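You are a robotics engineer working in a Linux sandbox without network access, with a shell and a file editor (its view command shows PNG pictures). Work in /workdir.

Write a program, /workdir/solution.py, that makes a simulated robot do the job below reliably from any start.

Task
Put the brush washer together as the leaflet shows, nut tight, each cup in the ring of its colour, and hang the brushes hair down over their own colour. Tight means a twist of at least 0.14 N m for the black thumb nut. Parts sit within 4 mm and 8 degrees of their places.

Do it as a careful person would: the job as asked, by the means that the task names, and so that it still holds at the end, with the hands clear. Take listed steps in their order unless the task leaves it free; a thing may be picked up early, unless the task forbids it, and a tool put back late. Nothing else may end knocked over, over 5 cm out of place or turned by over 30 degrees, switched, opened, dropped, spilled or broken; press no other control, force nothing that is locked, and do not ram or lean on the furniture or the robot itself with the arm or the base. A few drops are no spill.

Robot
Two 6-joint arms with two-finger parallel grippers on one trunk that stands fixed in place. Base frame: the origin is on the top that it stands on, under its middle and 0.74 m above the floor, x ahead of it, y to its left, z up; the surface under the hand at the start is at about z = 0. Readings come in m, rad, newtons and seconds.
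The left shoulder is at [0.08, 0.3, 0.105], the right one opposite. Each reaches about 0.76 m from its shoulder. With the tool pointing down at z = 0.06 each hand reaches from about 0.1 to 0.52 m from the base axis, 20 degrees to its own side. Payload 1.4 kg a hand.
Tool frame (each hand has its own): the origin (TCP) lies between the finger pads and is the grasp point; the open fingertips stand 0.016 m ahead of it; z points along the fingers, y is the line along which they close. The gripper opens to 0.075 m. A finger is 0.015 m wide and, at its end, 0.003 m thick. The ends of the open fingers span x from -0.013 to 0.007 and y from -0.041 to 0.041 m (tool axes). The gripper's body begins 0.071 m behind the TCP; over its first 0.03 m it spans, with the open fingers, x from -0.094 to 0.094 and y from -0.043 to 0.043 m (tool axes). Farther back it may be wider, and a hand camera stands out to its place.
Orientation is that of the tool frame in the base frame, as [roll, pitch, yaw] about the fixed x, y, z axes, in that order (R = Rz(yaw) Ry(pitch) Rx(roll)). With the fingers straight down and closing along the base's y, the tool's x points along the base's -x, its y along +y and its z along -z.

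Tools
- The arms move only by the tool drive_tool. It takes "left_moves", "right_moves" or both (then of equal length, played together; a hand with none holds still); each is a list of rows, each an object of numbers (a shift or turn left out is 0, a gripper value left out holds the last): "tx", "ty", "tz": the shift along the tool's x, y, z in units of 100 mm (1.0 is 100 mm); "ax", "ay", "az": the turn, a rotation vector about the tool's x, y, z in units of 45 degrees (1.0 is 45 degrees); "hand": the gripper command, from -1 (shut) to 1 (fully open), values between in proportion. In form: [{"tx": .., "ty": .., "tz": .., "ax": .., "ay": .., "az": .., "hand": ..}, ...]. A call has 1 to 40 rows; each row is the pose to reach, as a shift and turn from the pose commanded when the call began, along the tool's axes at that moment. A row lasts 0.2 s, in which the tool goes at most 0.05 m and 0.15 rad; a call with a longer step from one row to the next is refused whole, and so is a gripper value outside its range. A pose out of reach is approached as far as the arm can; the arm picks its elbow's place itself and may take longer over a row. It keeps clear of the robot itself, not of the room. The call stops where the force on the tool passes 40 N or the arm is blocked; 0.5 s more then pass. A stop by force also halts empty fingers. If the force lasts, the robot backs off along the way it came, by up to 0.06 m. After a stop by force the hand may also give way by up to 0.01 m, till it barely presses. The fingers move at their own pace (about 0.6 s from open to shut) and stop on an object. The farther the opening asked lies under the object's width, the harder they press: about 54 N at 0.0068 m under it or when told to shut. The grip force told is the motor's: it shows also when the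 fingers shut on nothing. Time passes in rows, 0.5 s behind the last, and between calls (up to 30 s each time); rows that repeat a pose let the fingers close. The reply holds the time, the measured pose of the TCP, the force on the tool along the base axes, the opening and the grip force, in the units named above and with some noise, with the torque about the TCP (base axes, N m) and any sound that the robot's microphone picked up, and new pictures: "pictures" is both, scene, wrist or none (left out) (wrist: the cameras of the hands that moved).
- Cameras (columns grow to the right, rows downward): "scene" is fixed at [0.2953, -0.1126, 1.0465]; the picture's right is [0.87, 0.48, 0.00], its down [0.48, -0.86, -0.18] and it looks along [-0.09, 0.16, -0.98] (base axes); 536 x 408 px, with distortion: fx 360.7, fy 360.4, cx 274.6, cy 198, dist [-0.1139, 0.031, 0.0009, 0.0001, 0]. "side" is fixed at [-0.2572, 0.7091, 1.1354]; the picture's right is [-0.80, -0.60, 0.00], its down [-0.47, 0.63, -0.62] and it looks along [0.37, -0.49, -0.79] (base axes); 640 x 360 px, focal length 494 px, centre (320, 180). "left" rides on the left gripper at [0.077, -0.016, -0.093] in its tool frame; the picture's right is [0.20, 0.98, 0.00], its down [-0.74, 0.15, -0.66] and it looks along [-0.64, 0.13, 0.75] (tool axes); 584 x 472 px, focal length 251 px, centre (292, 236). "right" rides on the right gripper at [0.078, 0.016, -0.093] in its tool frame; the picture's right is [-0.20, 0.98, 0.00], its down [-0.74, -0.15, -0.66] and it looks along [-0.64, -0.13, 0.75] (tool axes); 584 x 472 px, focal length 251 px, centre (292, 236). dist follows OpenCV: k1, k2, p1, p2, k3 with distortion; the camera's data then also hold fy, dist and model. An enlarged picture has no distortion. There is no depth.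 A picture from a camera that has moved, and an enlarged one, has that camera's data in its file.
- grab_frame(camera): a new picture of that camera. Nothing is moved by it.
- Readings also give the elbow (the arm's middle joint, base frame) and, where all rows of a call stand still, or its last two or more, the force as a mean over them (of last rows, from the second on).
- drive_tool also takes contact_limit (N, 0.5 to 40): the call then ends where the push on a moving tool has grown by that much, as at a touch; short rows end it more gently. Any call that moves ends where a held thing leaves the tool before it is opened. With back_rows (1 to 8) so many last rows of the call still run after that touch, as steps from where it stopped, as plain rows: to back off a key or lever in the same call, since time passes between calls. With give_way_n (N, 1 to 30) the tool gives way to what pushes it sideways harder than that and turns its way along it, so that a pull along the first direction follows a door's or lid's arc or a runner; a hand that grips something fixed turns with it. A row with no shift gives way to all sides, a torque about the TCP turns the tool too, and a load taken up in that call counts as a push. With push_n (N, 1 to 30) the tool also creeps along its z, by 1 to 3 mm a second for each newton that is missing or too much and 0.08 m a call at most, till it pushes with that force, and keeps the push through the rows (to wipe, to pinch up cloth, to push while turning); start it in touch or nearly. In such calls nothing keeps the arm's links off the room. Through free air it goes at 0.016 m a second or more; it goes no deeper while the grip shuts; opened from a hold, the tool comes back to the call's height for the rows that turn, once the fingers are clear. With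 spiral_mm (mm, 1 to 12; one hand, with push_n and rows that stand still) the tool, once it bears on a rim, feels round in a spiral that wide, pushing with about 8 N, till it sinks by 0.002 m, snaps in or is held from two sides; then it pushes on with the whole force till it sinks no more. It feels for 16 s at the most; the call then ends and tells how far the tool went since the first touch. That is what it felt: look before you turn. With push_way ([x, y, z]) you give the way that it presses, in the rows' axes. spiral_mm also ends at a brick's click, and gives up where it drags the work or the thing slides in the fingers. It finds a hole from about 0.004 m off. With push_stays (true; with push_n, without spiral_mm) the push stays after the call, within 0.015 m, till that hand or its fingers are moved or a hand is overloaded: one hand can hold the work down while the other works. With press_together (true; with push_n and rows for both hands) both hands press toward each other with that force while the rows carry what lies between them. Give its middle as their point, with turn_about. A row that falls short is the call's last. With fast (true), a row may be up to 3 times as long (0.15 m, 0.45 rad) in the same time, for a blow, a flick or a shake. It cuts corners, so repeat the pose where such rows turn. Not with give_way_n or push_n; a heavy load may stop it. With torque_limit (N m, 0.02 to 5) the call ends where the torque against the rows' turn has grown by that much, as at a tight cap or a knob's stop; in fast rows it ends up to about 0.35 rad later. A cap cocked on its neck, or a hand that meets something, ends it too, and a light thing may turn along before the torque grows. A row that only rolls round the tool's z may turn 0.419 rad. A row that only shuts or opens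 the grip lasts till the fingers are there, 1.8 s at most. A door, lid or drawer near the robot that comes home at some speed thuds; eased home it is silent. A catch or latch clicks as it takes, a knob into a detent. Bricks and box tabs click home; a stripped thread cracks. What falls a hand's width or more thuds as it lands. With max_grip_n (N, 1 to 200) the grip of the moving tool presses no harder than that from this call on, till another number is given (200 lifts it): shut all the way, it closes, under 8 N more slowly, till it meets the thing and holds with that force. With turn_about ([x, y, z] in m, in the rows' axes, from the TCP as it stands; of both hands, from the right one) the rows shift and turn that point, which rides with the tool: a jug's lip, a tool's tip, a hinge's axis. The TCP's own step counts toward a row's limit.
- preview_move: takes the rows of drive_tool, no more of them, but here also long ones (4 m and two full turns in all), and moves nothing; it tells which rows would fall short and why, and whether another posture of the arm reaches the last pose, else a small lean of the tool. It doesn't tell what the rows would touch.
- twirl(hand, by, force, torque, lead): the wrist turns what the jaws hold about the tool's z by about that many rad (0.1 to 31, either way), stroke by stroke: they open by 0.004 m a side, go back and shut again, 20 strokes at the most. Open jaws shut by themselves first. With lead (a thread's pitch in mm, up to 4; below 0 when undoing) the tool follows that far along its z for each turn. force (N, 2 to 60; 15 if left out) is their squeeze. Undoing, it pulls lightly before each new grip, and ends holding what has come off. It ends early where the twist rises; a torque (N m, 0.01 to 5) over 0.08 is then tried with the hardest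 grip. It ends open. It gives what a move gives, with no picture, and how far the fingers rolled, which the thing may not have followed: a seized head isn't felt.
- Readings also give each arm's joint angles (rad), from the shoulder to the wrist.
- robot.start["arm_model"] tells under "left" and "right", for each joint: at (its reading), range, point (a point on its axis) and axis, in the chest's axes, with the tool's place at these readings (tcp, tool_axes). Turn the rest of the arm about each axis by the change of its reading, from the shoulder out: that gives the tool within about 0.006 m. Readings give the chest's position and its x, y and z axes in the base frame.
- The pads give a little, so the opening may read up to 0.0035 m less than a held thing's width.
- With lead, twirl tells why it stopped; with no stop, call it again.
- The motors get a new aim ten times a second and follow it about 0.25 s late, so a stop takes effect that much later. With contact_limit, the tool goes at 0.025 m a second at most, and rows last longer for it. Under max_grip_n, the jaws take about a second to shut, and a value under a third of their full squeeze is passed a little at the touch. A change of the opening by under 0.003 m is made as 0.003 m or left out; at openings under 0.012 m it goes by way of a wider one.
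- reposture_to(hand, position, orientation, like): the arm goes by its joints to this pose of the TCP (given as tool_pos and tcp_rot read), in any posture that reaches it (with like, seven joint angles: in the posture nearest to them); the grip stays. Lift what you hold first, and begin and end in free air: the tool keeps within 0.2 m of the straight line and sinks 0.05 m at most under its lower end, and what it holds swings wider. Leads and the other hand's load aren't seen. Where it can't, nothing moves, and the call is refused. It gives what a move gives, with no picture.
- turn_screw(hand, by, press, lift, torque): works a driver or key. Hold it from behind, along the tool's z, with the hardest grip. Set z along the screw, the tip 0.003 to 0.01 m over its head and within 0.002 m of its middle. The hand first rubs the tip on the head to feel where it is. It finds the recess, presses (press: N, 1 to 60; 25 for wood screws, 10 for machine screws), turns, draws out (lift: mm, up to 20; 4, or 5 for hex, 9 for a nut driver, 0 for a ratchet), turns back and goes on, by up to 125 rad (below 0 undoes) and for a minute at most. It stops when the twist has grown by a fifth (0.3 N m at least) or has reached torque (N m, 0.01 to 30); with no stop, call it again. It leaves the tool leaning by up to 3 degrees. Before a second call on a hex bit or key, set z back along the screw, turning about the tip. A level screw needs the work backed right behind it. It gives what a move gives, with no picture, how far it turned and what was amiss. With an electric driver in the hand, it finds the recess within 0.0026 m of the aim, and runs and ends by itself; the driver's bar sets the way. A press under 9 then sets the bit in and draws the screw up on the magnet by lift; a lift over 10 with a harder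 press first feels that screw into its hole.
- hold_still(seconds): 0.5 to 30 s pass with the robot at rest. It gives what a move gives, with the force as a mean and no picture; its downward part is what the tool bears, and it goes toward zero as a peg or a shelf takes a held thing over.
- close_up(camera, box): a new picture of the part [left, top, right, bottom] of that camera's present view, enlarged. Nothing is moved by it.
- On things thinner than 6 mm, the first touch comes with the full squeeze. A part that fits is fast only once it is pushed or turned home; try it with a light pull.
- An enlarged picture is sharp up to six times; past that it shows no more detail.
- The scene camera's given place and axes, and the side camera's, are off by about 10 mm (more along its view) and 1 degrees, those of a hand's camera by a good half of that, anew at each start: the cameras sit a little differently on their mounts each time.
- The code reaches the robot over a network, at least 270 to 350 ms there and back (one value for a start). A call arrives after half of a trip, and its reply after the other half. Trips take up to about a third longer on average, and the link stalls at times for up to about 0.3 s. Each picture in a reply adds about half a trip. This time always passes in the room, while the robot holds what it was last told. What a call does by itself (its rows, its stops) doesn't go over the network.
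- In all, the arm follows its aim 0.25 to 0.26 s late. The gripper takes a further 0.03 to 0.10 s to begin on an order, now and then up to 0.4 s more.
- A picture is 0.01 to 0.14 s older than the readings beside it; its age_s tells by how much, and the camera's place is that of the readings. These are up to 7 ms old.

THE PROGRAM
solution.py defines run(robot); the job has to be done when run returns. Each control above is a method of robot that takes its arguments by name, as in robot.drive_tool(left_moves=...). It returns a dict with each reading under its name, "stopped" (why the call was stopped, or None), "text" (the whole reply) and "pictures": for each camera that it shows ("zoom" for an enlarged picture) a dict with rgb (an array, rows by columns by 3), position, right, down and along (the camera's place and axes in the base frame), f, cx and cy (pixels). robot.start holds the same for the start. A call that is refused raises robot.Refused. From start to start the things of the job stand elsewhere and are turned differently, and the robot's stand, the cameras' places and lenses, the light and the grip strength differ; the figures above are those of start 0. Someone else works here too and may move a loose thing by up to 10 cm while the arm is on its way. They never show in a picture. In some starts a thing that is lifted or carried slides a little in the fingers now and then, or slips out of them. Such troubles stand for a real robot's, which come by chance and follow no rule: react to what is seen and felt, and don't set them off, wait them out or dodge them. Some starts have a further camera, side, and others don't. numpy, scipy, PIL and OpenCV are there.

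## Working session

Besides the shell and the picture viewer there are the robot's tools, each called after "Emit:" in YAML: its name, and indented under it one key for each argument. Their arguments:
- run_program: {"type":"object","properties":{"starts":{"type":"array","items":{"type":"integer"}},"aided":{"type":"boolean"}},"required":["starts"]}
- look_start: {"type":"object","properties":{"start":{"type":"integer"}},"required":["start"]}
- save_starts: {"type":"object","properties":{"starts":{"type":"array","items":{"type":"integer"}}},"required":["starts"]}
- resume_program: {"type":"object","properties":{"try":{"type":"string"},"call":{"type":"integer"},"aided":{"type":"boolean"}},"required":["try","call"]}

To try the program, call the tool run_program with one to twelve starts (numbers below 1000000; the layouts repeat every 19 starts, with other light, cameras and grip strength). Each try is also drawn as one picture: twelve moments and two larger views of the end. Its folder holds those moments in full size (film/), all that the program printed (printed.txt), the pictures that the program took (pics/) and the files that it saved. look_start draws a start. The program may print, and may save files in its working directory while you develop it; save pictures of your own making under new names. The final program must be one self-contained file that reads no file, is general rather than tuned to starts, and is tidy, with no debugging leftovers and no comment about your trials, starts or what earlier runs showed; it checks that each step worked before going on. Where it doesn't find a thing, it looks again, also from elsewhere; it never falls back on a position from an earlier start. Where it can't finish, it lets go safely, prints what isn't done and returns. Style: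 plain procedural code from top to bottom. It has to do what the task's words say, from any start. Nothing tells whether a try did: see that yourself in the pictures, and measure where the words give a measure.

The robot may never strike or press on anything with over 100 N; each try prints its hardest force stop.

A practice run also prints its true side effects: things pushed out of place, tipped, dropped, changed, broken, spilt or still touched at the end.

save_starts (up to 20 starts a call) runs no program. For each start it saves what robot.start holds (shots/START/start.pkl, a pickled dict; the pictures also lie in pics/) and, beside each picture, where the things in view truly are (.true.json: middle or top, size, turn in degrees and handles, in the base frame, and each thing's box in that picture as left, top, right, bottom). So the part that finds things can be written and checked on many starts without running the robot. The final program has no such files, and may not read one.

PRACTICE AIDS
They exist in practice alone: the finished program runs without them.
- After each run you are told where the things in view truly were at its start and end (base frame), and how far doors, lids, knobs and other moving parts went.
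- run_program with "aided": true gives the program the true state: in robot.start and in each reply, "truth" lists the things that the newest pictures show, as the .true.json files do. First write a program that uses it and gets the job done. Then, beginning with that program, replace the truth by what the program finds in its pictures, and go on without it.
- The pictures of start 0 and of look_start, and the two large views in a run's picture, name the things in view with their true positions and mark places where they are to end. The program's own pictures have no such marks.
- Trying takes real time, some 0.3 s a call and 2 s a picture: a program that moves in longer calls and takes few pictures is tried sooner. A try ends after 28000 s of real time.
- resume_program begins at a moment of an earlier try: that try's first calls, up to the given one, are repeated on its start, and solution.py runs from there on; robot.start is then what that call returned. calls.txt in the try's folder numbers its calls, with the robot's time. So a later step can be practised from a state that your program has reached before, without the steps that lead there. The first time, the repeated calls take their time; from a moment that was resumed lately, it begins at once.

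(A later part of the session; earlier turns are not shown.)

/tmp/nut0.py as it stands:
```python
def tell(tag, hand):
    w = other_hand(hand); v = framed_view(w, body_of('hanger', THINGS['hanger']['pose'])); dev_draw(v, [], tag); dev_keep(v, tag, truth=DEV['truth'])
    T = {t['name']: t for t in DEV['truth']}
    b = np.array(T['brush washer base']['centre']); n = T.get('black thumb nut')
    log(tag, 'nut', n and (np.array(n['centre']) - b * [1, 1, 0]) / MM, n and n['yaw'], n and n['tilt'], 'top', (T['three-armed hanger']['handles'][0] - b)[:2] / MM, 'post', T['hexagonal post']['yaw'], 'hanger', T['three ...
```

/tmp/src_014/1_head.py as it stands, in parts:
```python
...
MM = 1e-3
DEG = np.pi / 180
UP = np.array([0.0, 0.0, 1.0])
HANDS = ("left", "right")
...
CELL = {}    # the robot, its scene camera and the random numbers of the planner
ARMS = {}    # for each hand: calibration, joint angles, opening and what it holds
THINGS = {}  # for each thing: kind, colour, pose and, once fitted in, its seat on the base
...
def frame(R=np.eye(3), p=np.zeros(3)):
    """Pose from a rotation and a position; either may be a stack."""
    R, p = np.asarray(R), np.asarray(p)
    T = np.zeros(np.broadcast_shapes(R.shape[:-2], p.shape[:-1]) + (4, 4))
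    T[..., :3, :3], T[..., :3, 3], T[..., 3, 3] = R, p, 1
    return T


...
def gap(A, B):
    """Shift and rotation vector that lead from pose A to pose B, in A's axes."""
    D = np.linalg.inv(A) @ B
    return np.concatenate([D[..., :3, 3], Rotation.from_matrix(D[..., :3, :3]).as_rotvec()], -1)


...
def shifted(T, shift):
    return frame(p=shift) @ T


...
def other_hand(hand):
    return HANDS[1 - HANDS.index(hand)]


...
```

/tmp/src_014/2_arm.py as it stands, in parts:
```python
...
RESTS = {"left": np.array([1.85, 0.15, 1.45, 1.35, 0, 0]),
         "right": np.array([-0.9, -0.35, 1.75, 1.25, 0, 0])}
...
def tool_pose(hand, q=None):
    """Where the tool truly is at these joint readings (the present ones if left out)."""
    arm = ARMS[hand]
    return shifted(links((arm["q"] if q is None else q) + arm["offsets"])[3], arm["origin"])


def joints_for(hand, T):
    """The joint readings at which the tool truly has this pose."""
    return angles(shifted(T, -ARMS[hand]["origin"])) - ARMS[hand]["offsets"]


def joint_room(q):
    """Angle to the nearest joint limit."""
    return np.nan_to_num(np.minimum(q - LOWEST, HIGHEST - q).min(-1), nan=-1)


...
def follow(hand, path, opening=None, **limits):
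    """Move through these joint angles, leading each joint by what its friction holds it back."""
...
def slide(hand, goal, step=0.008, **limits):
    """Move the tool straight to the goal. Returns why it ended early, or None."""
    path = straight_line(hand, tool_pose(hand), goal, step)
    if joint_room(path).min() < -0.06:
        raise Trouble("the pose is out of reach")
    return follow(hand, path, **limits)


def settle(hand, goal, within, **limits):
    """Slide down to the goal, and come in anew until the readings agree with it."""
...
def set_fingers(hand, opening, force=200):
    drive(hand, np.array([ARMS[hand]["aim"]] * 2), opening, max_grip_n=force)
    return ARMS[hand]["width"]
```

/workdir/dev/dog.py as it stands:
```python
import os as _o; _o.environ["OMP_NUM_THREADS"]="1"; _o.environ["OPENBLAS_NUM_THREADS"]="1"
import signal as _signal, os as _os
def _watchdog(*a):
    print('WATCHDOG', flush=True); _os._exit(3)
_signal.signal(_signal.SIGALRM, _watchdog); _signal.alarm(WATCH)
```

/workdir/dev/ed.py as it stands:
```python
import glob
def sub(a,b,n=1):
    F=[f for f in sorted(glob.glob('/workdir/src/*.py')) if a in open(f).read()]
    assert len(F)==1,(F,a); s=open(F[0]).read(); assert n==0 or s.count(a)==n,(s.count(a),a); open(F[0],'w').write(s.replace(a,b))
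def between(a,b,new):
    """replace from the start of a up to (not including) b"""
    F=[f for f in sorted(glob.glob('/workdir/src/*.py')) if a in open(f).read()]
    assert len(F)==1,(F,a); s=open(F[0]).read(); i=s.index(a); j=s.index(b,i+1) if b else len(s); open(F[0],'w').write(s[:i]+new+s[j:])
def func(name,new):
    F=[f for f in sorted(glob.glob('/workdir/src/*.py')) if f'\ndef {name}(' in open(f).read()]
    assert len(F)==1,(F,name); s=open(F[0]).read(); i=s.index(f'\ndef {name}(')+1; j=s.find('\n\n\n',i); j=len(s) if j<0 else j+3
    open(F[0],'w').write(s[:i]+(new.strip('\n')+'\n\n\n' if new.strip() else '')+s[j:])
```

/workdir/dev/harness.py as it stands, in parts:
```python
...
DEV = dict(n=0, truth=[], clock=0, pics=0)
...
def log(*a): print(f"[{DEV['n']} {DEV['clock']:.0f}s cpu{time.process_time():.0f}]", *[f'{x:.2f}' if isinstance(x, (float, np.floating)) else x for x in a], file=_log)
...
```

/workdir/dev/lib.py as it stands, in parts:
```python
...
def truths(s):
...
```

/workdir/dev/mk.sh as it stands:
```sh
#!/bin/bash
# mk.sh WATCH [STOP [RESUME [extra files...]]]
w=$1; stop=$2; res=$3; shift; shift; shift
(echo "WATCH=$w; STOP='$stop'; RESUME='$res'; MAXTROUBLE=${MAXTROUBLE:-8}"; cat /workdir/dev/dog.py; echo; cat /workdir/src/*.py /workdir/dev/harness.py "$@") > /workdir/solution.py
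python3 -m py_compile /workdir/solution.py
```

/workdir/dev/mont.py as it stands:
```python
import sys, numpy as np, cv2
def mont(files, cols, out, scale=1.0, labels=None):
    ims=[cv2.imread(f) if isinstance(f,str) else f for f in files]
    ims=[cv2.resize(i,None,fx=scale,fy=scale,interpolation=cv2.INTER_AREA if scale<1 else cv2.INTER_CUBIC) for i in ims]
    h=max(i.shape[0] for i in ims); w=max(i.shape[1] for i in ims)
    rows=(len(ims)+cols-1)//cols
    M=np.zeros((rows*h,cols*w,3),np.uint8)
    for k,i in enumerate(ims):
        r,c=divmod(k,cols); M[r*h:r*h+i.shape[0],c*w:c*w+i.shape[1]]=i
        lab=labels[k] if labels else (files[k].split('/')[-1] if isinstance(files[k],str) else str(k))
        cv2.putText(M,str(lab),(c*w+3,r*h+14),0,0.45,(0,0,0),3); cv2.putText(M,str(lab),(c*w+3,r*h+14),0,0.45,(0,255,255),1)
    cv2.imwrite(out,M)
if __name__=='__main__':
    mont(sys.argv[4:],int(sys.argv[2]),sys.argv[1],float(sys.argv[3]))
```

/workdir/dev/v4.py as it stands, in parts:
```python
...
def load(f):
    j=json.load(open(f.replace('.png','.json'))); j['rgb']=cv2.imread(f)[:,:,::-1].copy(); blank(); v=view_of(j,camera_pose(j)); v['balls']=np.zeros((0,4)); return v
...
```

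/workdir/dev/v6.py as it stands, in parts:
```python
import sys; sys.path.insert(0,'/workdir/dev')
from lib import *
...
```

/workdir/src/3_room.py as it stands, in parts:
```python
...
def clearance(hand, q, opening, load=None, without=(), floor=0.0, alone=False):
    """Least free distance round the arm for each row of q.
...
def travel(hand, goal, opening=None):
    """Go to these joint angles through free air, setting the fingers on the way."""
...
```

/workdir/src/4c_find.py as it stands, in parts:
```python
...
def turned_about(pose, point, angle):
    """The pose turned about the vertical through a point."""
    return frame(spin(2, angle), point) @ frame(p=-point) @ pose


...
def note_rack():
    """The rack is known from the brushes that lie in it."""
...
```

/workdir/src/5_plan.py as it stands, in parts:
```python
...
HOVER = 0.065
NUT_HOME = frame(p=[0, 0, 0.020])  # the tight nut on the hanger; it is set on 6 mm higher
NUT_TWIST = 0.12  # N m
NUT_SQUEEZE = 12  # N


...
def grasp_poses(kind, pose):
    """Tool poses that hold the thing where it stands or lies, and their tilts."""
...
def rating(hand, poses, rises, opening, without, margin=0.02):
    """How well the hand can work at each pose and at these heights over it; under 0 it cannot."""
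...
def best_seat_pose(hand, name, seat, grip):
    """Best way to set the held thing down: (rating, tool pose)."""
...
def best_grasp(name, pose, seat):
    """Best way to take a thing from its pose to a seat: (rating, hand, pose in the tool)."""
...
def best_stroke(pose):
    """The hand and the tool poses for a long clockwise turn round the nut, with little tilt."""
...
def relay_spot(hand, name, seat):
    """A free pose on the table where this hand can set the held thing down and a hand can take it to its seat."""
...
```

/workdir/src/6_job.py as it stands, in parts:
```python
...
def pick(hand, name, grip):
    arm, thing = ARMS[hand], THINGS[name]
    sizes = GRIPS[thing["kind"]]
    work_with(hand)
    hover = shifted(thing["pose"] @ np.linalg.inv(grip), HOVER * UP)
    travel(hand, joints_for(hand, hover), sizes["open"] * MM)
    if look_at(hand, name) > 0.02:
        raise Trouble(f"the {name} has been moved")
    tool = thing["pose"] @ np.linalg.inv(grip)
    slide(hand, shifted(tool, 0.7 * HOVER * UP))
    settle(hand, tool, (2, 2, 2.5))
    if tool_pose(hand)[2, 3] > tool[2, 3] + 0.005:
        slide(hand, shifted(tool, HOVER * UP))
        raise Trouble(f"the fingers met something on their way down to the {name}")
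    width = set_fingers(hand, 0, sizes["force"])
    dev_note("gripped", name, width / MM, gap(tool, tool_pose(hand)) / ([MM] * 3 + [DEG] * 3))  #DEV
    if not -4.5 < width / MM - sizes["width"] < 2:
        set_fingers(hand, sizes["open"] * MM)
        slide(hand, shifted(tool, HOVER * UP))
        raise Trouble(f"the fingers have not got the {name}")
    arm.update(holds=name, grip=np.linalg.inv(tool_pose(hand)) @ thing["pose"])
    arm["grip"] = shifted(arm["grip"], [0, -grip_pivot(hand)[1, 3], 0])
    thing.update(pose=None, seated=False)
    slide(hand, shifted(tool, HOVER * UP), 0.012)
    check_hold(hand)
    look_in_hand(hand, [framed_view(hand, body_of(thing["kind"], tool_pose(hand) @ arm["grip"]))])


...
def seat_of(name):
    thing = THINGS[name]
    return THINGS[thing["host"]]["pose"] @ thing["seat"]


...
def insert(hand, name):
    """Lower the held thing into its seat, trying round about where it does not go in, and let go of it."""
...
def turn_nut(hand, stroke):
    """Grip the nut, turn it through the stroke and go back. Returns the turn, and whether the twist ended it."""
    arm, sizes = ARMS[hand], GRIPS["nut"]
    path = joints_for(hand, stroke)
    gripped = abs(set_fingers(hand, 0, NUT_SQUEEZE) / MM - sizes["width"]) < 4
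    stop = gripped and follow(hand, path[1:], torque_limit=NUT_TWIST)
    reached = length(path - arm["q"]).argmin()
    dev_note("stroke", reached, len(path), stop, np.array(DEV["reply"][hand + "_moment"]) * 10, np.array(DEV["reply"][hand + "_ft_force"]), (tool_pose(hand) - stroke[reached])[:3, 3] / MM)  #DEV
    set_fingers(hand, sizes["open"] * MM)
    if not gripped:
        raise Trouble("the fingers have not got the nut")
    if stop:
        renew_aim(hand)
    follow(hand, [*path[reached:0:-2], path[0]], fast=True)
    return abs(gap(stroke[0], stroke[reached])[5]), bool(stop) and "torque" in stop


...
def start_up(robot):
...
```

```bash
cd /workdir/runs/019_start1; grep -v "  stop\|watched\|seen base" log.txt | cut -c1-240; grep -i "sound" replies.txt | head
```

```text
[0 0s cpu1] resume /workdir/runs/015_start1/ck0135.pkl 9.04
[138 353s cpu1] watcher 94 0.81 [ 1.3 -0.4  2.1  0.5 -0.3  0.5]
[141 359s cpu2] held nut 2 0.74 [ 1.5  0.3 -1.7  0.  -1.   0. ] rel[0.5 1.4 0.1] tilt2 mytilt 0.88
[141 359s cpu2] checked hanger 2 0.88 [-0.3  0.1  0.   0.2] rel[ 0.8  1.2 -0.1] tilt0
[141 359s cpu2] over nut [  2.6  -2.5 -11.2  -0.6   0.6   0.1]
[144 362s cpu3] held nut 2 0.72 [ 0.4  0.  -0.4 -0.1 -0.3 -0. ] rel[ 1.   1.1 -1. ] tilt1 mytilt 0.16
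[144 362s cpu3] checked hanger 2 0.82 [-0.2  0.   0.1 -0.1] rel[ 0.7  1.3 -0. ] tilt0
[144 362s cpu3] over nut [ 0.  -0.3  3.   0.2 -0.  -0.2]
[145 365s cpu3] lowered nut [-1.3  0.6 -0.3] [ 0.9 -1.8  3.3]
[149 368s cpu3] checked nut 2 0.79 [0.2 0.3 0.  0.7] rel[ 1.2  1.6 -0. ] tilt0
[149 368s cpu3] MARK nut on
[155 394s cpu4] stroke 25 26 None [-0.4  0.3  0.3] [ 1.1 -1.8  0.9] [ 1.4 -2.3 -0.3]
[159 410s cpu4] stroke 25 26 None [-0.3 -0.8  0.4] [-0.2 -0.6 -0.7] [ 1.9 -1.2 -1.5]
[163 424s cpu4] stroke 25 26 None [-0.4  0.   0.7] [ 0.9 -1.8  0.8] [ 1.3 -2.7 -1.9]
[167 440s cpu4] stroke 25 26 None [-0.2  0.1  0.6] [ 0.7 -1.2  0.1] [ 0.4 -4.2 -2.8]
[171 455s cpu4] stroke 25 26 None [-0.2 -0.5  0.5] [ 1.4 -2.  -0.5] [ 0.7 -3.8 -2.8]
[175 470s cpu4] stroke 25 26 None [-0.6 -0.4  0.5] [-0.7  0.4 -0.3] [-0.2 -4.1 -1.9]
[179 485s cpu4] stroke 25 26 None [-0.6 -0.7  0.6] [ 1.5 -1.1  0.3] [-0.9 -4.1 -2.3]
[183 500s cpu4] stroke 25 26 None [-0.4 -0.6  0.7] [ 1.2 -2.4  0.4] [-0.1 -3.6 -1.8]
[187 514s cpu4] stroke 25 26 None [-0.3 -1.   0.2] [-0.7 -0.6 -0.2] [ 0.  -3.5 -1.6]
[191 529s cpu4] stroke 25 26 None [-0.4 -0.4  0.3] [ 1.3 -2.9  0.7] [ 0.1 -3.6 -1.2]
[195 544s cpu4] stroke 25 26 None [-0.6  0.1  0.4] [ 1.8 -2.9  0.3] [-0.5 -4.  -1.9]
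[199 559s cpu4] stroke 25 26 None [-1.1 -0.1  0.1] [ 1.5 -2.4  1.4] [-0.1 -5.3 -2.7]
[203 572s cpu4] stroke 15 26 stopped in row 16 (left hand): the torque grew by the amount asked; the commanded pose is now the measured one [ 0.1  0.  -0.2] [ 0.4 -0.1  0.6] [ 1.3 -3.5 -1.3]
[208 581s cpu4] stroke 1 26 stopped in row 3 (left hand): the torque grew by the amount asked; the commanded pose is now the measured one [-0.5  0.3  0. ] [ 0.9 -0.5  1.2] [ 2.  -1.3 -1.5]
[213 589s cpu4] stroke 1 26 stopped in row 3 (left hand): the torque grew by the amount asked; the commanded pose is now the measured one [ 0.1  0.  -0.3] [0.5 0.1 1.4] [ 1.9 -1.4  0.1]
[216 593s cpu4] turned 38.80
[216 593s cpu4] MARK nut down
[218 597s cpu4] down nut [  0.   0. 134.] 116.00 0 top [0. 0.] post 25.00 hanger 19.00 base [290.  99.] -94.00 tool [  2.    2.7 146.5] roll -1.36 w 45.80
[220 616s cpu4] 0.10 the twist at the wrist rose to the torque asked for ['strokes: 2', 'stopped: the twist at the wrist rose to the torque asked for']
[221 616s cpu4] twirl0.1 nut [  0.   0. 134.] 114.00 0 top [0. 0.] post 25.00 hanger 18.00 base [290.  99.] -94.00 tool [ -0.3   0.6 148.3] roll -0.15 w 42.20
[224 632s cpu4] 0.14 the twist at the wrist rose to the torque asked for ['strokes: 2', 'stopped: the twist at the wrist rose to the torque asked for']
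[225 632s cpu4] twirl0.14 nut [  0.   0. 134.] 112.00 0 top [0. 0.] post 24.00 hanger 17.00 base [290.  99.] -94.00 tool [  0.5   1.9 143.5] roll -0.14 w 42.20
[228 648s cpu4] 0.20 the twist at the wrist rose to the torque asked for ['strokes: 2', 'stopped: the twist at the wrist rose to the torque asked for']
[229 648s cpu5] twirl0.2 nut [  0.   0. 134.] 107.00 0 top [0. 0.] post 25.00 hanger 18.00 base [290.  99.] -94.00 tool [ -0.9   1.6 144. ] roll -0.12 w 42.10
[232 671s cpu5] 0.26 the twist at the wrist rose to the torque asked for ['strokes: 3', 'stopped: the twist at the wrist rose to the torque asked for']
[233 671s cpu5] twirl0.26 nut [  0.   0. 134.] 107.00 0 top [0. 0.] post 25.00 hanger 22.00 base [290.  99.] -94.00 tool [ -4.5  -5.7 145. ] roll 1.05 w 41.70
[236 689s cpu5] 0.33 None ['fingers rolled: 2.007', 'strokes: 2']
[237 689s cpu5] twirl0.33 nut [  0.   0. 134.] 104.00 0 top [0. 0.] post 22.00 hanger 17.00 base [290.  99.] -94.00 tool [  3.2  -1.1 145. ] roll 1.52 w 42.20
[240 709s cpu5] 0.42 None ['fingers rolled: 2.007', 'strokes: 2']
[241 709s cpu5] twirl0.42 nut [  0.   0. 134.] 104.00 0 top [0. 0.] post 22.00 hanger 17.00 base [290.  99.] -94.00 tool [  3.1   1.4 145.3] roll 1.51 w 42.30
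[244 727s cpu5] 0.55 None ['fingers rolled: 2.007', 'strokes: 2']
[245 727s cpu5] twirl0.55 nut [  0.   0. 134.] 104.00 0 top [0. 0.] post 22.00 hanger 15.00 base [290.  99.] -94.00 tool [  3.8  -0.1 145.8] roll 1.52 w 42.30
[248 745s cpu5] 0.80 None ['fingers rolled: 2.007', 'strokes: 2']
[249 745s cpu5] twirl0.8 nut [  0.   0. 134.] 104.00 0 top [0. 0.] post 22.00 hanger 15.00 base [290.  99.] -94.00 tool [  3.1   1.2 143.6] roll 1.53 w 42.30
[250 746s cpu5] finished
```

```bash
cd /workdir/runs/019_start1; python3 - <<'EOF'
import json
out=[]
for l in open('truth.txt'):
    n,T=json.loads(l); D={t['name'].split()[-1]:t for t in T}
    if n>144 and all(k in D for k in('post','hanger','nut')): out.append('%d:%d/%d/%d@%d'%(n,D['post']['yaw'],D['hanger']['yaw'],D['nut']['yaw'],D['nut']['centre'][2]*1000))
print(' '.join(out))
EOF
grep -A30 "^228 twirl\|^236 twirl" replies.txt | grep -v "right_\|chest\|elbow\|joint" | cut -c1-200 | head -40
```

```text
145:26/27/108@140 146:26/27/108@140 147:26/27/108@140 148:26/27/108@140 149:26/27/108@140 150:26/27/108@140 151:26/27/108@140 152:26/27/108@140 153:26/27/108@140 154:26/27/108@140 155:22/24/-64@140 156:23/24/-64@140 157:23/24/-64@140 158:24/24/-63@140 159:22/22/126@139 160:23/23/127@139 161:23/23/127@139 162:23/23/127@139 163:23/22/-44@139 164:23/23/-44@139 165:23/23/-44@139 166:24/23/-43@139 167:23/22/145@138 168:24/22/145@138 169:24/22/145@138 170:25/24/146@138 171:23/23/-25@138 172:24/23/-24@138 173:24/23/-24@138 174:25/23/-23@138 175:22/21/164@137 176:23/21/165@137 177:23/21/165@137 178:23/21/165@137 179:22/20/-7@137 180:22/20/-7@137 181:22/20/-7@137 182:24/21/-5@137 183:23/20/-177@137 184:24/20/-176@136 185:24/20/-176@136 186:25/21/-175@137 187:23/19/13@136 188:24/20/14@136 189:24/20/14@136 190:25/20/15@136 191:23/18/-157@136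 192:23/19/-157@136 193:23/19/-157@136 194:25/19/-155@136 195:23/17/34@135 196:23/18/34@135 197:23/18/34@135 198:24/18/35@135 199:23/18/-138@135 200:24/18/-137@135 201:24/18/-137@135 202:25/20/-136@135 203:23/17/121@134 204:23/17/121@134 205:23/17/121@134 206:23/17/121@134 207:25/18/123@134 208:26/20/119@134 209:26/20/119@134 210:26/20/119@134 211:26/20/119@134 212:26/20/119@134 213:25/19/116@134 214:25/19/116@134 215:25/19/116@134 216:25/19/116@134 217:25/19/116@134 218:25/19/116@134 219:25/19/116@134 220:25/18/114@134 221:25/18/114@134 222:25/18/114@134 223:25/18/114@134 224:24/17/112@134 225:24/17/112@134 226:24/17/112@134 227:24/17/112@134 228:25/18/107@134 229:25/18/107@134 230:25/18/107@134 231:25/18/107@134 232:25/22/107@134 233:25/22/107@134 234:25/22/107@134 235:25/22/107@134 236:22/17/104@134 237:22/17/104@134 238:22/17/104@134 239:22/17/104@134 240:22/17/104@134 241:22/17/104@134 242:22/17/104@134 243:22/17/104@134 244:22/15/104@134 245:22/15/104@134 246:22/15/104@134 247:22/15/104@134 248:22/15/104@134 249:22/15/104@134 250:22/15/104@134
228 twirl {'hand': 'left', 'by': 2, 'force': 15, 'torque': 0.2} 
 clock: 648.5
left_tool_pos: [0.2835, 0.0908, 0.1446]
left_tcp_rot: [-3.124, 0.059, 2.532]
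left_ft_force: [-0.7, -0.1, 0.3]
left_mean force: [0.12, 0.17, -0.09]
left_moment: [-0.01, -0.04, 0.01]
left_width: 0.0421
left_finger_force: 0.0
fingers rolled: 0.087
strokes: 2
stopped: the twist at the wrist rose to the torque asked for
229 close_up {'camera': 'right', 'box': [300.69568660060975, 115.11041895727138, 457.3571590745897, 241.72722547733736]} 
 3.73 times; it has an f, cx and cy of its own
230 reposture_to {'hand': 'left', 'position': [0.2835, 0.09080000000000002, 0.1446], 'like': [0.73, 0.246, 0.0, 1.463, 1.374, 1.56, 0.12], 'orientation': [-3.1239999999999997, 0.059000000000000385, 2.
 clock: 650.2
left_tool_pos: [0.2836, 0.0909, 0.1446]
left_tcp_rot: [-3.124, 0.059, 2.532]
--
236 twirl {'hand': 'left', 'by': 2, 'force': 15, 'torque': 0.33} 
 clock: 689.3
left_tool_pos: [0.2854, 0.0865, 0.1482]
left_tcp_rot: [3.088, 0.007, 0.724]
left_ft_force: [1.1, -1.2, 0.6]
left_mean force: [0.93, -1.02, 1.14]
left_moment: [-0.03, 0.03, 0.01]
left_width: 0.0422
left_finger_force: 0.1
fingers rolled: 2.007
strokes: 2
237 close_up {'camera': 'right', 'box': [300.7775794484204, 115.01086037797793, 457.438286172388, 241.62704800419834]} 
 3.73 times; it has an f, cx and cy of its own
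238 reposture_to {'hand': 'left', 'position': [0.2854, 0.08649999999999997, 0.14820000000000005], 'like': [0.899, 0.096, 0.0, 1.634, 1.358, 1.567, -1.518], 'orientation': [3.088, 0.007000000000000339,
 clock: 691.0
left_tool_pos: [0.2854, 0.0867, 0.148]
left_tcp_rot: [3.089, 0.007, 0.726]
left_ft_force: [0.1, 0.3, 0.0]
```

```bash
cd /workdir; cat > /tmp/nut.py <<'EOF'
def yaws():
    D = {t['name'].split()[-1]: t for t in DEV['truth']}
    return 'base %d post %d hanger %d nut-post %d' % (D['base']['yaw'], D['post']['yaw'], D['hanger']['yaw'], D['nut']['yaw'] - D['post']['yaw'])
def resumed(robot):
    hand, stroke = best_stroke(seat_of('nut')); arm = ARMS[hand]
    travel(other_hand(hand), WQ); tell('down', hand)
    c = seat_of('nut')[:3, 3]; T = stroke[10]
    follow(hand, joints_for(hand, stroke[:11]))
    def ramp(steps, force):
        T = tool_pose(hand); set_fingers(hand, 0, force)
        for a in steps:
            follow(hand, [joints_for(hand, turned_about(T, c, -a * DEG))] * 3)
            log('ramp', force, a, 'got', gap(T, tool_pose(hand))[5] / DEG, 'Mz', '%.3f' % DEV['reply'][hand + '_moment'][2], yaws())
        set_fingers(hand, 0.046)
    ramp(range(2, 17, 2), 12)
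    ramp(range(2, 31, 2), 200)
    tell('tight', hand)
    T = shifted(stroke[10], -0.0145 * UP); settle(hand, T, (1.5, 1.5, 2.5)); set_fingers(hand, 0, 10); log('hub', arm['width'] / MM, yaws())
    for a in (3, 6, 9):
        slide(hand, turned_about(T, c, a * DEG)); log('hub', a, '%.3f' % DEV['reply'][hand + '_moment'][2], yaws())
    set_fingers(hand, 0.046); slide(hand, stroke[10]); log('hub left', yaws())
    ramp(range(-2, -25, -2), 200)
WQ = np.array([1.5, -0.5, 2.1, 0.9, -0.6, 0.9])
EOF
dev/mk.sh 900 "" "019_start1" /tmp/nut0.py /tmp/nut.py; tail -n 40 runs/019_start1/calls.txt | head -12
```

```text
211 584.9 s drive_tool
212 587.5 s drive_tool
213 588.9 s drive_tool
214 590.3 s drive_tool
215 591.4 s reposture_to
216 592.6 s drive_tool
217 597.2 s drive_tool
218 597.5 s close_up
219 602.9 s drive_tool
220 616.1 s twirl
221 616.5 s close_up
222 617.9 s reposture_to
```

Emit:
resume_program:
  try: "019_start1"
  call: 216
  aided: true

```text
start 1: the program ran to its end; ended at 676 s after 52 calls; force stops 0; side effects: none; picture: runs/020_start1/film.png
truly, at the start (base frame, m): brush washer base middle [0.29, 0.099, 0.018], turned -94.0 degrees; blue rinsing cup middle [0.316, -0.062, 0.023], turned -96.0 degrees; rinsing grid middle [0.104, -0.088, 0.027], turned -24.0 degrees; blue ringed brush middle [0.309, 0.304, 0.022], turned -99.0 degrees; blue ringed brush middle [0.323, 0.396, 0.022], turned -99.0 degrees; red rinsing cup middle [0.393, -0.068, 0.023], turned -90.0 degrees; rinsing grid middle [0.232, -0.087, 0.027], turned 57.0 degrees; red ringed brush middle [0.299, 0.243, 0.022], turned -99.0 degrees; red ringed brush middle [0.318, 0.366, 0.022], turned -99.0 degrees; yellow rinsing cup middle [0.102, 0.072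, 0.023], turned -96.0 degrees; rinsing grid middle [0.4, -0.187, 0.027], turned -147.0 degrees; yellow ringed brush middle [0.304, 0.274, 0.022], turned -99.0 degrees; yellow ringed brush middle [0.313, 0.335, 0.022], turned -99.0 degrees; hexagonal post middle [0.427, 0.115, 0.008], turned 91.0 degrees; three-armed hanger middle [0.503, 0.334, 0.01], turned 95.0 degrees; black thumb nut middle [0.444, 0.009, 0.008], turned -129.0 degrees
truly, at the end (base frame, m): brush washer base middle [0.29, 0.099, 0.018], turned -94.0 degrees; blue rinsing cup middle [0.316, -0.062, 0.023], turned -96.0 degrees; rinsing grid middle [0.104, -0.088, 0.027], turned -24.0 degrees; blue ringed brush middle [0.309, 0.304, 0.022], turned -99.0 degrees; blue ringed brush middle [0.323, 0.396, 0.022], turned -99.0 degrees; red rinsing cup middle [0.393, -0.068, 0.023], turned -90.0 degrees; rinsing grid middle [0.232, -0.087, 0.027], turned 57.0 degrees; red ringed brush middle [0.299, 0.243, 0.022], turned -99.0 degrees; red ringed brush middle [0.318, 0.366, 0.022], turned -99.0 degrees; yellow rinsing cup middle [0.102, 0.072, 0.023], turned -96.0 degrees; rinsing grid middle [0.4, -0.187, 0.027], turned -147.0 degrees; yellow ringed brush middle [0.304, 0.274, 0.022], turned -99.0 degrees; yellow ringed brush middle [0.313, 0.335, 0.022], turned -99.0 degrees; hexagonal post middle [0.29, 0.099, 0.075], turned 26.0 degrees; three-armed hanger middle [0.288, 0.103, 0.116], turned 28.0 degrees; black thumb nut middle [0.29, 0.099, 0.134], turned 118.0 degrees
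```

```bash
cd /workdir/runs/020_start1; grep -v "watched\|seen base" log.txt | cut -c1-200 | sed 's/^\[[^]]*\]//'; grep -i "sound" replies.txt | head
```

```text
 resume /workdir/runs/019_start1/ck0216.pkl 33.58
 down nut [  0.   0. 134.] 106.00 0 top [0. 0.] post 25.00 hanger 20.00 base [290.  99.] -94.00 tool [  2.2   2.5 146.4] roll -1.36 w 45.60
 ramp 12 2 got 1.61 Mz 0.010 base -94 post 24 hanger 18 nut-post 81
 ramp 12 4 got 3.89 Mz 0.080 base -94 post 22 hanger 17 nut-post 81
 ramp 12 6 got 5.49 Mz 0.060 base -94 post 22 hanger 16 nut-post 81
 ramp 12 8 got 7.50 Mz 0.110 base -94 post 22 hanger 16 nut-post 81
 ramp 12 10 got 8.99 Mz 0.180 base -94 post 21 hanger 16 nut-post 81
 ramp 12 12 got 10.76 Mz 0.160 base -94 post 21 hanger 16 nut-post 80
 ramp 12 14 got 12.59 Mz 0.180 base -94 post 21 hanger 16 nut-post 78
 ramp 12 16 got 14.59 Mz 0.210 base -94 post 21 hanger 15 nut-post 77
 ramp 200 2 got 1.32 Mz 0.120 base -94 post 22 hanger 15 nut-post 77
 ramp 200 4 got 2.40 Mz 0.190 base -94 post 21 hanger 15 nut-post 77
 ramp 200 6 got 4.40 Mz 0.230 base -94 post 21 hanger 15 nut-post 75
 ramp 200 8 got 6.52 Mz 0.220 base -94 post 20 hanger 14 nut-post 74
 ramp 200 10 got 8.29 Mz 0.230 base -94 post 20 hanger 14 nut-post 72
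 ramp 200 12 got 10.29 Mz 0.300 base -94 post 20 hanger 14 nut-post 70
 ramp 200 14 got 12.07 Mz 0.310 base -94 post 20 hanger 13 nut-post 68
 ramp 200 16 got 12.98 Mz 0.370 base -94 post 19 hanger 13 nut-post 68
   stop left None F [ 0.2 -0.1  3.5] lag [ -8.5   8.    8.    9.7 -10.3  64.1] []
 ramp 200 18 got 14.41 Mz 0.500 base -94 post 18 hanger 11 nut-post 68
 ramp 200 20 got 18.70 Mz 0.870 base -94 post 15 hanger 9 nut-post 68
 ramp 200 22 got 20.59 Mz 0.880 base -94 post 15 hanger 9 nut-post 68
 ramp 200 24 got 22.76 Mz 0.780 base -94 post 15 hanger 9 nut-post 69
 ramp 200 26 got 25.28 Mz 0.770 base -94 post 16 hanger 10 nut-post 68
 ramp 200 28 got 27.63 Mz 0.700 base -94 post 16 hanger 10 nut-post 69
 ramp 200 30 got 30.54 Mz 0.620 base -94 post 17 hanger 11 nut-post 68
 tight nut [  0.   0. 134.] 91.00 0 top [0. 0.] post 23.00 hanger 30.00 base [290.  99.] -94.00 tool [ -3.4   4.6 150.1] roll 0.49 w 45.60
   stop left None F [-0.5 -0.1 -0.2] lag [  9.4 -26.4   4.7 -14.7  13.9 -70.8] []
 hub 35.20 base -94 post 24 hanger 31 nut-post 69
 hub 3 -0.090 base -94 post 29 hanger 38 nut-post 69
 hub 6 -0.100 base -94 post 30 hanger 40 nut-post 69
 hub 9 -0.160 base -94 post 31 hanger 41 nut-post 68
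 hub left base -94 post 29 hanger 30 nut-post 68
 ramp 200 -2 got -1.94 Mz -0.140 base -94 post 28 hanger 29 nut-post 68
 ramp 200 -4 got -3.03 Mz -0.180 base -94 post 29 hanger 30 nut-post 68
 ramp 200 -6 got -4.86 Mz -0.260 base -94 post 29 hanger 31 nut-post 70
 ramp 200 -8 got -7.03 Mz -0.220 base -94 post 30 hanger 31 nut-post 71
 ramp 200 -10 got -8.91 Mz -0.230 base -94 post 30 hanger 31 nut-post 73
 ramp 200 -12 got -10.86 Mz -0.240 base -94 post 30 hanger 31 nut-post 75
 ramp 200 -14 got -12.80 Mz -0.270 base -94 post 30 hanger 31 nut-post 77
 ramp 200 -16 got -15.15 Mz -0.170 base -94 post 29 hanger 31 nut-post 80
 ramp 200 -18 got -18.01 Mz -0.090 base -94 post 28 hanger 29 nut-post 84
 ramp 200 -20 got -20.47 Mz -0.060 base -94 post 27 hanger 28 nut-post 88
 ramp 200 -22 got -22.30 Mz -0.070 base -94 post 26 hanger 28 nut-post 90
 ramp 200 -24 got -24.13 Mz -0.070 base -94 post 26 hanger 28 nut-post 92
 finished
```

```bash
cd /workdir; cat > /tmp/e.py <<'EOF'
import sys; sys.path.insert(0,'/workdir/dev')
from ed import *
sub('''NUT_TWIST = 0.12  # N m
NUT_SQUEEZE = 12  # N
''','''NUT_TWIST = 0.22  # N m
''')
sub('set_fingers(hand, 0, NUT_SQUEEZE)','set_fingers(hand, 0, sizes["force"])')
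EOF
python3 /tmp/e.py
cat dev/p3.py
```

```text
from lib import *
import lib
exec(open('/workdir/src/6_job.py').read(),lib.__dict__)
from lib import *
lib.dev_note=lambda *a,**k: None
class R: start=pickle.load(open('/workdir/shots/0/start.pkl','rb'))
LX=[.52,.50,.52,.545,.505,.50,.535,.56,.53,.55,.535,.525]
for s in map(int,sys.argv[1:]):
    THINGS.clear(); start_up(R); TR=truths(s); out=[]; t0=time.time()
    for h in HANDS: ARMS[h]['q']=RESTS[h]
    for n,t in THINGS.items():
        k=next((k for k,u in TR.items() if (u['kind'],u['colour'])==(t['kind'],t['colour'])),None)
        if k: t['pose']=TR.pop(k)['pose']
    THINGS['leaflet']['pose']=frame(p=[LX[s] if s<12 else .53,0,0]); note_rack(); CELL['area']=[t['pose'][:2,3] for n,t in THINGS.items() if t['pose'] is not None and n!='leaflet']
    for n,t in THINGS.items():
        if not t['host']: continue
        S=seat_of(n); txt=''
        for k in range(2 if t['pose'] is not None else 0):
            sc,h,g=best_grasp(n,t['pose'],S); direct=h is not None and (sc>.15 or k)
            if not direct: sc,h,g=best_grasp(n,t['pose'],None)
            if h is None: txt+='NOPICK'; break
            T=t['pose']@np.linalg.inv(g); txt+='%s%.1f%+.0f'%(h[0],sc,np.degrees(np.arcsin(-T[2,0])))
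            if direct: break
            ARMS[h].update(holds=n,grip=g)
            try: t['pose']=relay_spot(h,n,S); txt+='>'
            except Trouble as e: txt+='NOSPOT'; break
            finally: ARMS[h]['holds']=None
        out.append(txt.replace('0.','.')); t['pose']=S if n!='nut' else shifted(S,-.012*UP)
    print('%2d'%s,' '.join(out),'%.0fs'%(time.time()-t0))
```

```bash
cd /workdir; cat > dev/p4.py <<'EOF'
from lib import *
import lib
exec(open('/workdir/src/6_job.py').read(),lib.__dict__)
from lib import *
lib.dev_note=lambda *a,**k: None
class R: start=pickle.load(open('/workdir/shots/0/start.pkl','rb'))
LX=[.52,.50,.52,.545,.505,.50,.535,.56,.53,.55,.535,.525]
def setup(s):
    THINGS.clear(); start_up(R); TR=truths(s)
    for h in HANDS: ARMS[h]['q']=RESTS[h]
    for n,t in THINGS.items():
        k=next((k for k,u in TR.items() if (u['kind'],u['colour'])==(t['kind'],t['colour'])),None)
        if k: t['pose']=TR.pop(k)['pose']
    THINGS['leaflet']['pose']=frame(p=[LX[s] if s<12 else .53,0,0]); note_rack(); CELL['area']=[t['pose'][:2,3] for n,t in THINGS.items() if t['pose'] is not None and n!='leaflet']
if __name__=='__main__':
  for s in map(int,sys.argv[1:]):
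    setup(s)
    for n,t in THINGS.items():
        if not t['host']: continue
        S=seat_of(n)
        if t['kind']=='brush':
            poses,tilts=grasp_poses('brush',t['pose']); G=np.linalg.inv(poses)@t['pose']
            pick=rating('left',poses,(0,.025,HOVER),.024,[n])
            seat=[np.array([best_seat_pose(h,n,S,g)[0] for g in G]) for h in HANDS]
            f=lambda a:' '.join(''.join('.' if x<=0 else str(min(9,int(x*10))) for x in r) for r in a.reshape(2,-1,2).transpose(0,2,1).reshape(4,-1))
            print(s,n,(S[:2,3]*1000).round(),'cam to', ['handle' if g[0,2]>0 else 'tip' for g in G[[14,48]]]); print('  pick ',f(pick)); print('  left ',f(seat[0])); print('  right',f(seat[1]))
        t.update(pose=S,seated=True)
EOF
cd dev; OMP_NUM_THREADS=1 timeout 550 python3 p4.py 0 2 7
```

```text
0 first blue brush [357.  82.] cam to ['tip', 'handle']
  pick  ................. ................. ...14666788887764 ....0111123344553
  left  99999998......... 999999987........ ..........0259999 .........29999998
  right 9999999992....... 99999999991...... .........69999732 .........69961123
0 second blue brush [359. 112.] cam to ['tip', 'handle']
  pick  ................. ................. ...04667788887764 ....0112234445555
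  left  999999990........ 999999999........ ........157999998 ........169986666
  right 2466666774....... 88997777771...... ................. .............123.
0 first red brush [296. 153.] cam to ['tip', 'handle']
  pick  ................. ................. ...04667788887764 ....0112234445555
  left  99999996......... 999999995........ ........168999999 ........269999754
  right 9999999994....... 99999999994...... ...........156112 .........3861.01.
0 second red brush [269. 140.] cam to ['tip', 'handle']
  pick  ................. ................. ...14566788887754 ....0112234445554
  left  99999982......... 999999982........ .........68999999 .........69999864
  right 9999999992....... 99999999993...... ........133973456 ........166103451
0 first yellow brush [290.  48.] cam to ['tip', 'handle']
  pick  ................. ................. ...14887888877654 ....0112234445555
  left  999999995........ 9999999996....... ..........1479999 .........49999996
  right 999999999........ 99999999990...... .........39999999 .........39999973
0 second yellow brush [265.  65.] cam to ['tip', 'handle']
  pick  ................. ................. ...14887888887764 ....01112344442..
  left  999999981........ 9999999992....... ........169999999 ........169998654
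  right 999999999........ 99999999990...... ........269999996 ........269996344
2 first blue brush [383.  96.] cam to ['tip', 'handle']
  pick  ................. ................. .024631.......... .................
  left  99999998......... 999999986........ ..........0259999 .........69999974
  right 9999999995....... 99999999992...... ........267622455 ........262.0541.
2 second blue brush [383. 126.] cam to ['tip', 'handle']
  pick  ................. 5555671.......... .0355666788887764 ....0111234444555
  left  999999990........ 999999999........ ........157999997 ........169767787
  right 2466666776....... 47897777773...... ................. ............0....
2 first red brush [319. 165.] cam to ['tip', 'handle']
  pick  ................. ................. .02466677840..... ....011..........
  left  999999971........ 999999996........ ........168999999 ........169999998
  right 9999999997....... 99999999996...... ...........1564.. ...........241...
2 second red brush [293. 150.] cam to ['tip', 'handle']
  pick  ................. ................. .0256667751...... ....01...........
  left  99999996......... 999999995........ ........157999999 ........169888864
  right 9999999995....... 99999999994...... ..........5998610 ..........5862.00
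2 first yellow brush [317.  60.] cam to ['tip', 'handle']
  pick  ................. ................. .0246882......... .................
  left  999999996........ 9999999997....... ..........1479998 ........267678888
  right 9999999990....... 99999999990...... ........269999975 ........269984455
2 second yellow brush [291.  75.] cam to ['tip', 'handle']
  pick  ................. ................. .0247761......... .................
  left  999999994........ 9999999993....... .........69999999 .........69999986
  right 9999999990....... 99999999990...... .........13689999 ..........1689972
7 first blue brush [379. 181.] cam to ['tip', 'handle']
  pick  ................. ................. ..2466667872..... ....011..........
  left  99999730......... 999997302........ ...........235899 ...........699997
  right 89999999993...... 489999999991..... ................. .................
7 second blue brush [377. 211.] cam to ['tip', 'handle']
  pick  ....0............ 5666773.......... ..256667788887654 ....0111234445555
  left  99999984......... 999999842........ ........057999999 .........14899998
  right 02666667763...... ..2677777773..... ................. .................
7 first red brush [310. 245.] cam to ['tip', 'handle']
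  pick  ................. ................. ..1466665........ .................
  left  99999981......... 999999981........ ........257999999 ........269998643
  right 58999999994...... .59999999995..... ................. .................
7 second red brush [285. 228.] cam to ['tip', 'handle']
  pick  ................. 556663........... ..255666788887764 ....0111234444555
  left  99999960......... 999999960........ ........157999999 ........169986532
  right 99999999993...... 489999999992..... ................. .................
7 first yellow brush [316. 140.] cam to ['tip', 'handle']
  pick  ................. ................. ..1478877........ .................
  left  999999961........ 9999999970....... ..........1479999 ........169987555
  right 9999999995....... 99999999995...... ..........3798634 .........6676323.
7 second yellow brush [289. 153.] cam to ['tip', 'handle']
  pick  ................. ...02............ ..247887888887654 ....0111234444555
  left  99999993......... 999999993........ .........69999999 .........69999975
  right 9999999995....... 99999999995...... ...........046773 ...........0464..
```

```bash
cd /workdir; cat > dev/p5.py <<'EOF'
from p4 import *
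setup(2)
for n,t in THINGS.items():
    if not t['host']: continue
    S=seat_of(n)
    if t['kind']=='brush':
        sc,h,g=best_grasp(n,t['pose'],None); T=t['pose']@np.linalg.inv(g); print(sc,h,np.degrees(np.arcsin(-T[2,0])),t['pose'][:3,3],t['pose'][:3,2])
        poses,tilts=grasp_poses('brush',t['pose'])
        for k in range(34,68,4):
            q=np.array([joints_for('left',shifted(poses[k],r*UP)) for r in (0,.025,.065)])
            print(round(tilts[k]/DEG),q[0],joint_room(q),clearance('left',np.nan_to_num(q),.024,without=[n],alone=True)*1000)
        ARMS[h].update(holds=n,grip=g); t['pose']=None
        try: print(relay_spot(h,n,S))
        except Trouble as e: print(e)
        print(np.array(CELL['area']).round(2).tolist())
        break
    t.update(pose=S,seated=True)
EOF
cd dev; OMP_NUM_THREADS=1 timeout 550 python3 p5.py
```

```text
0.4580920378832039 left -15.000000000000002 [0.3  0.32 0.02] [-1.   -0.02  0.  ]
-35 [0.07 0.39 2.05 1.31 0.03 0.04] [ 0.22  0.13 -0.02] [-2.35 16.14 16.08]
-25 [0.07 0.22 2.15 1.21 0.02 0.05] [0.33 0.23 0.07] [ 4.46 13.96 13.14]
-15 [0.08 0.04 2.26 1.1  0.02 0.06] [0.44 0.33 0.16] [ 5.21  5.48 13.  ]
-5 [ 0.09 -0.15  2.37  1.    0.01  0.07] [0.54 0.42 0.25] [2.78 0.63 2.83]
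5 [ 0.1  -0.35  2.49  0.91 -0.01  0.08] [0.57 0.51 0.34] [-14.62 -13.37  -4.63]
15 [ 0.12 -0.56  2.6   0.85 -0.03  0.1 ] [0.46 0.55 0.41] [-29.62 -29.62  -8.91]
25 [ 0.14 -0.8   2.7   0.8  -0.05  0.11] [0.35 0.45 0.48] [-41.71 -41.71 -12.01]
35 [ 0.19 -1.06  2.8   0.79 -0.1   0.14] [0.25 0.35 0.52] [-50.37 -50.37 -32.31]
45 [ 0.28 -1.36  2.89  0.84 -0.18  0.18] [0.16 0.23 0.32] [-55.17 -55.17 -54.09]
there is no place to lay the first blue brush down
[[0.33, 0.11], [0.09, 0.04], [0.39, -0.07], [0.2, -0.03], [0.21, -0.18], [0.28, -0.08], [0.48, -0.13], [0.47, 0.21], [0.52, 0.39], [0.33, -0.14], [0.3, 0.32], [0.3, 0.41], [0.3, 0.26], [0.3, 0.38], [0.3, 0.29], [0.3, 0.35]]
```

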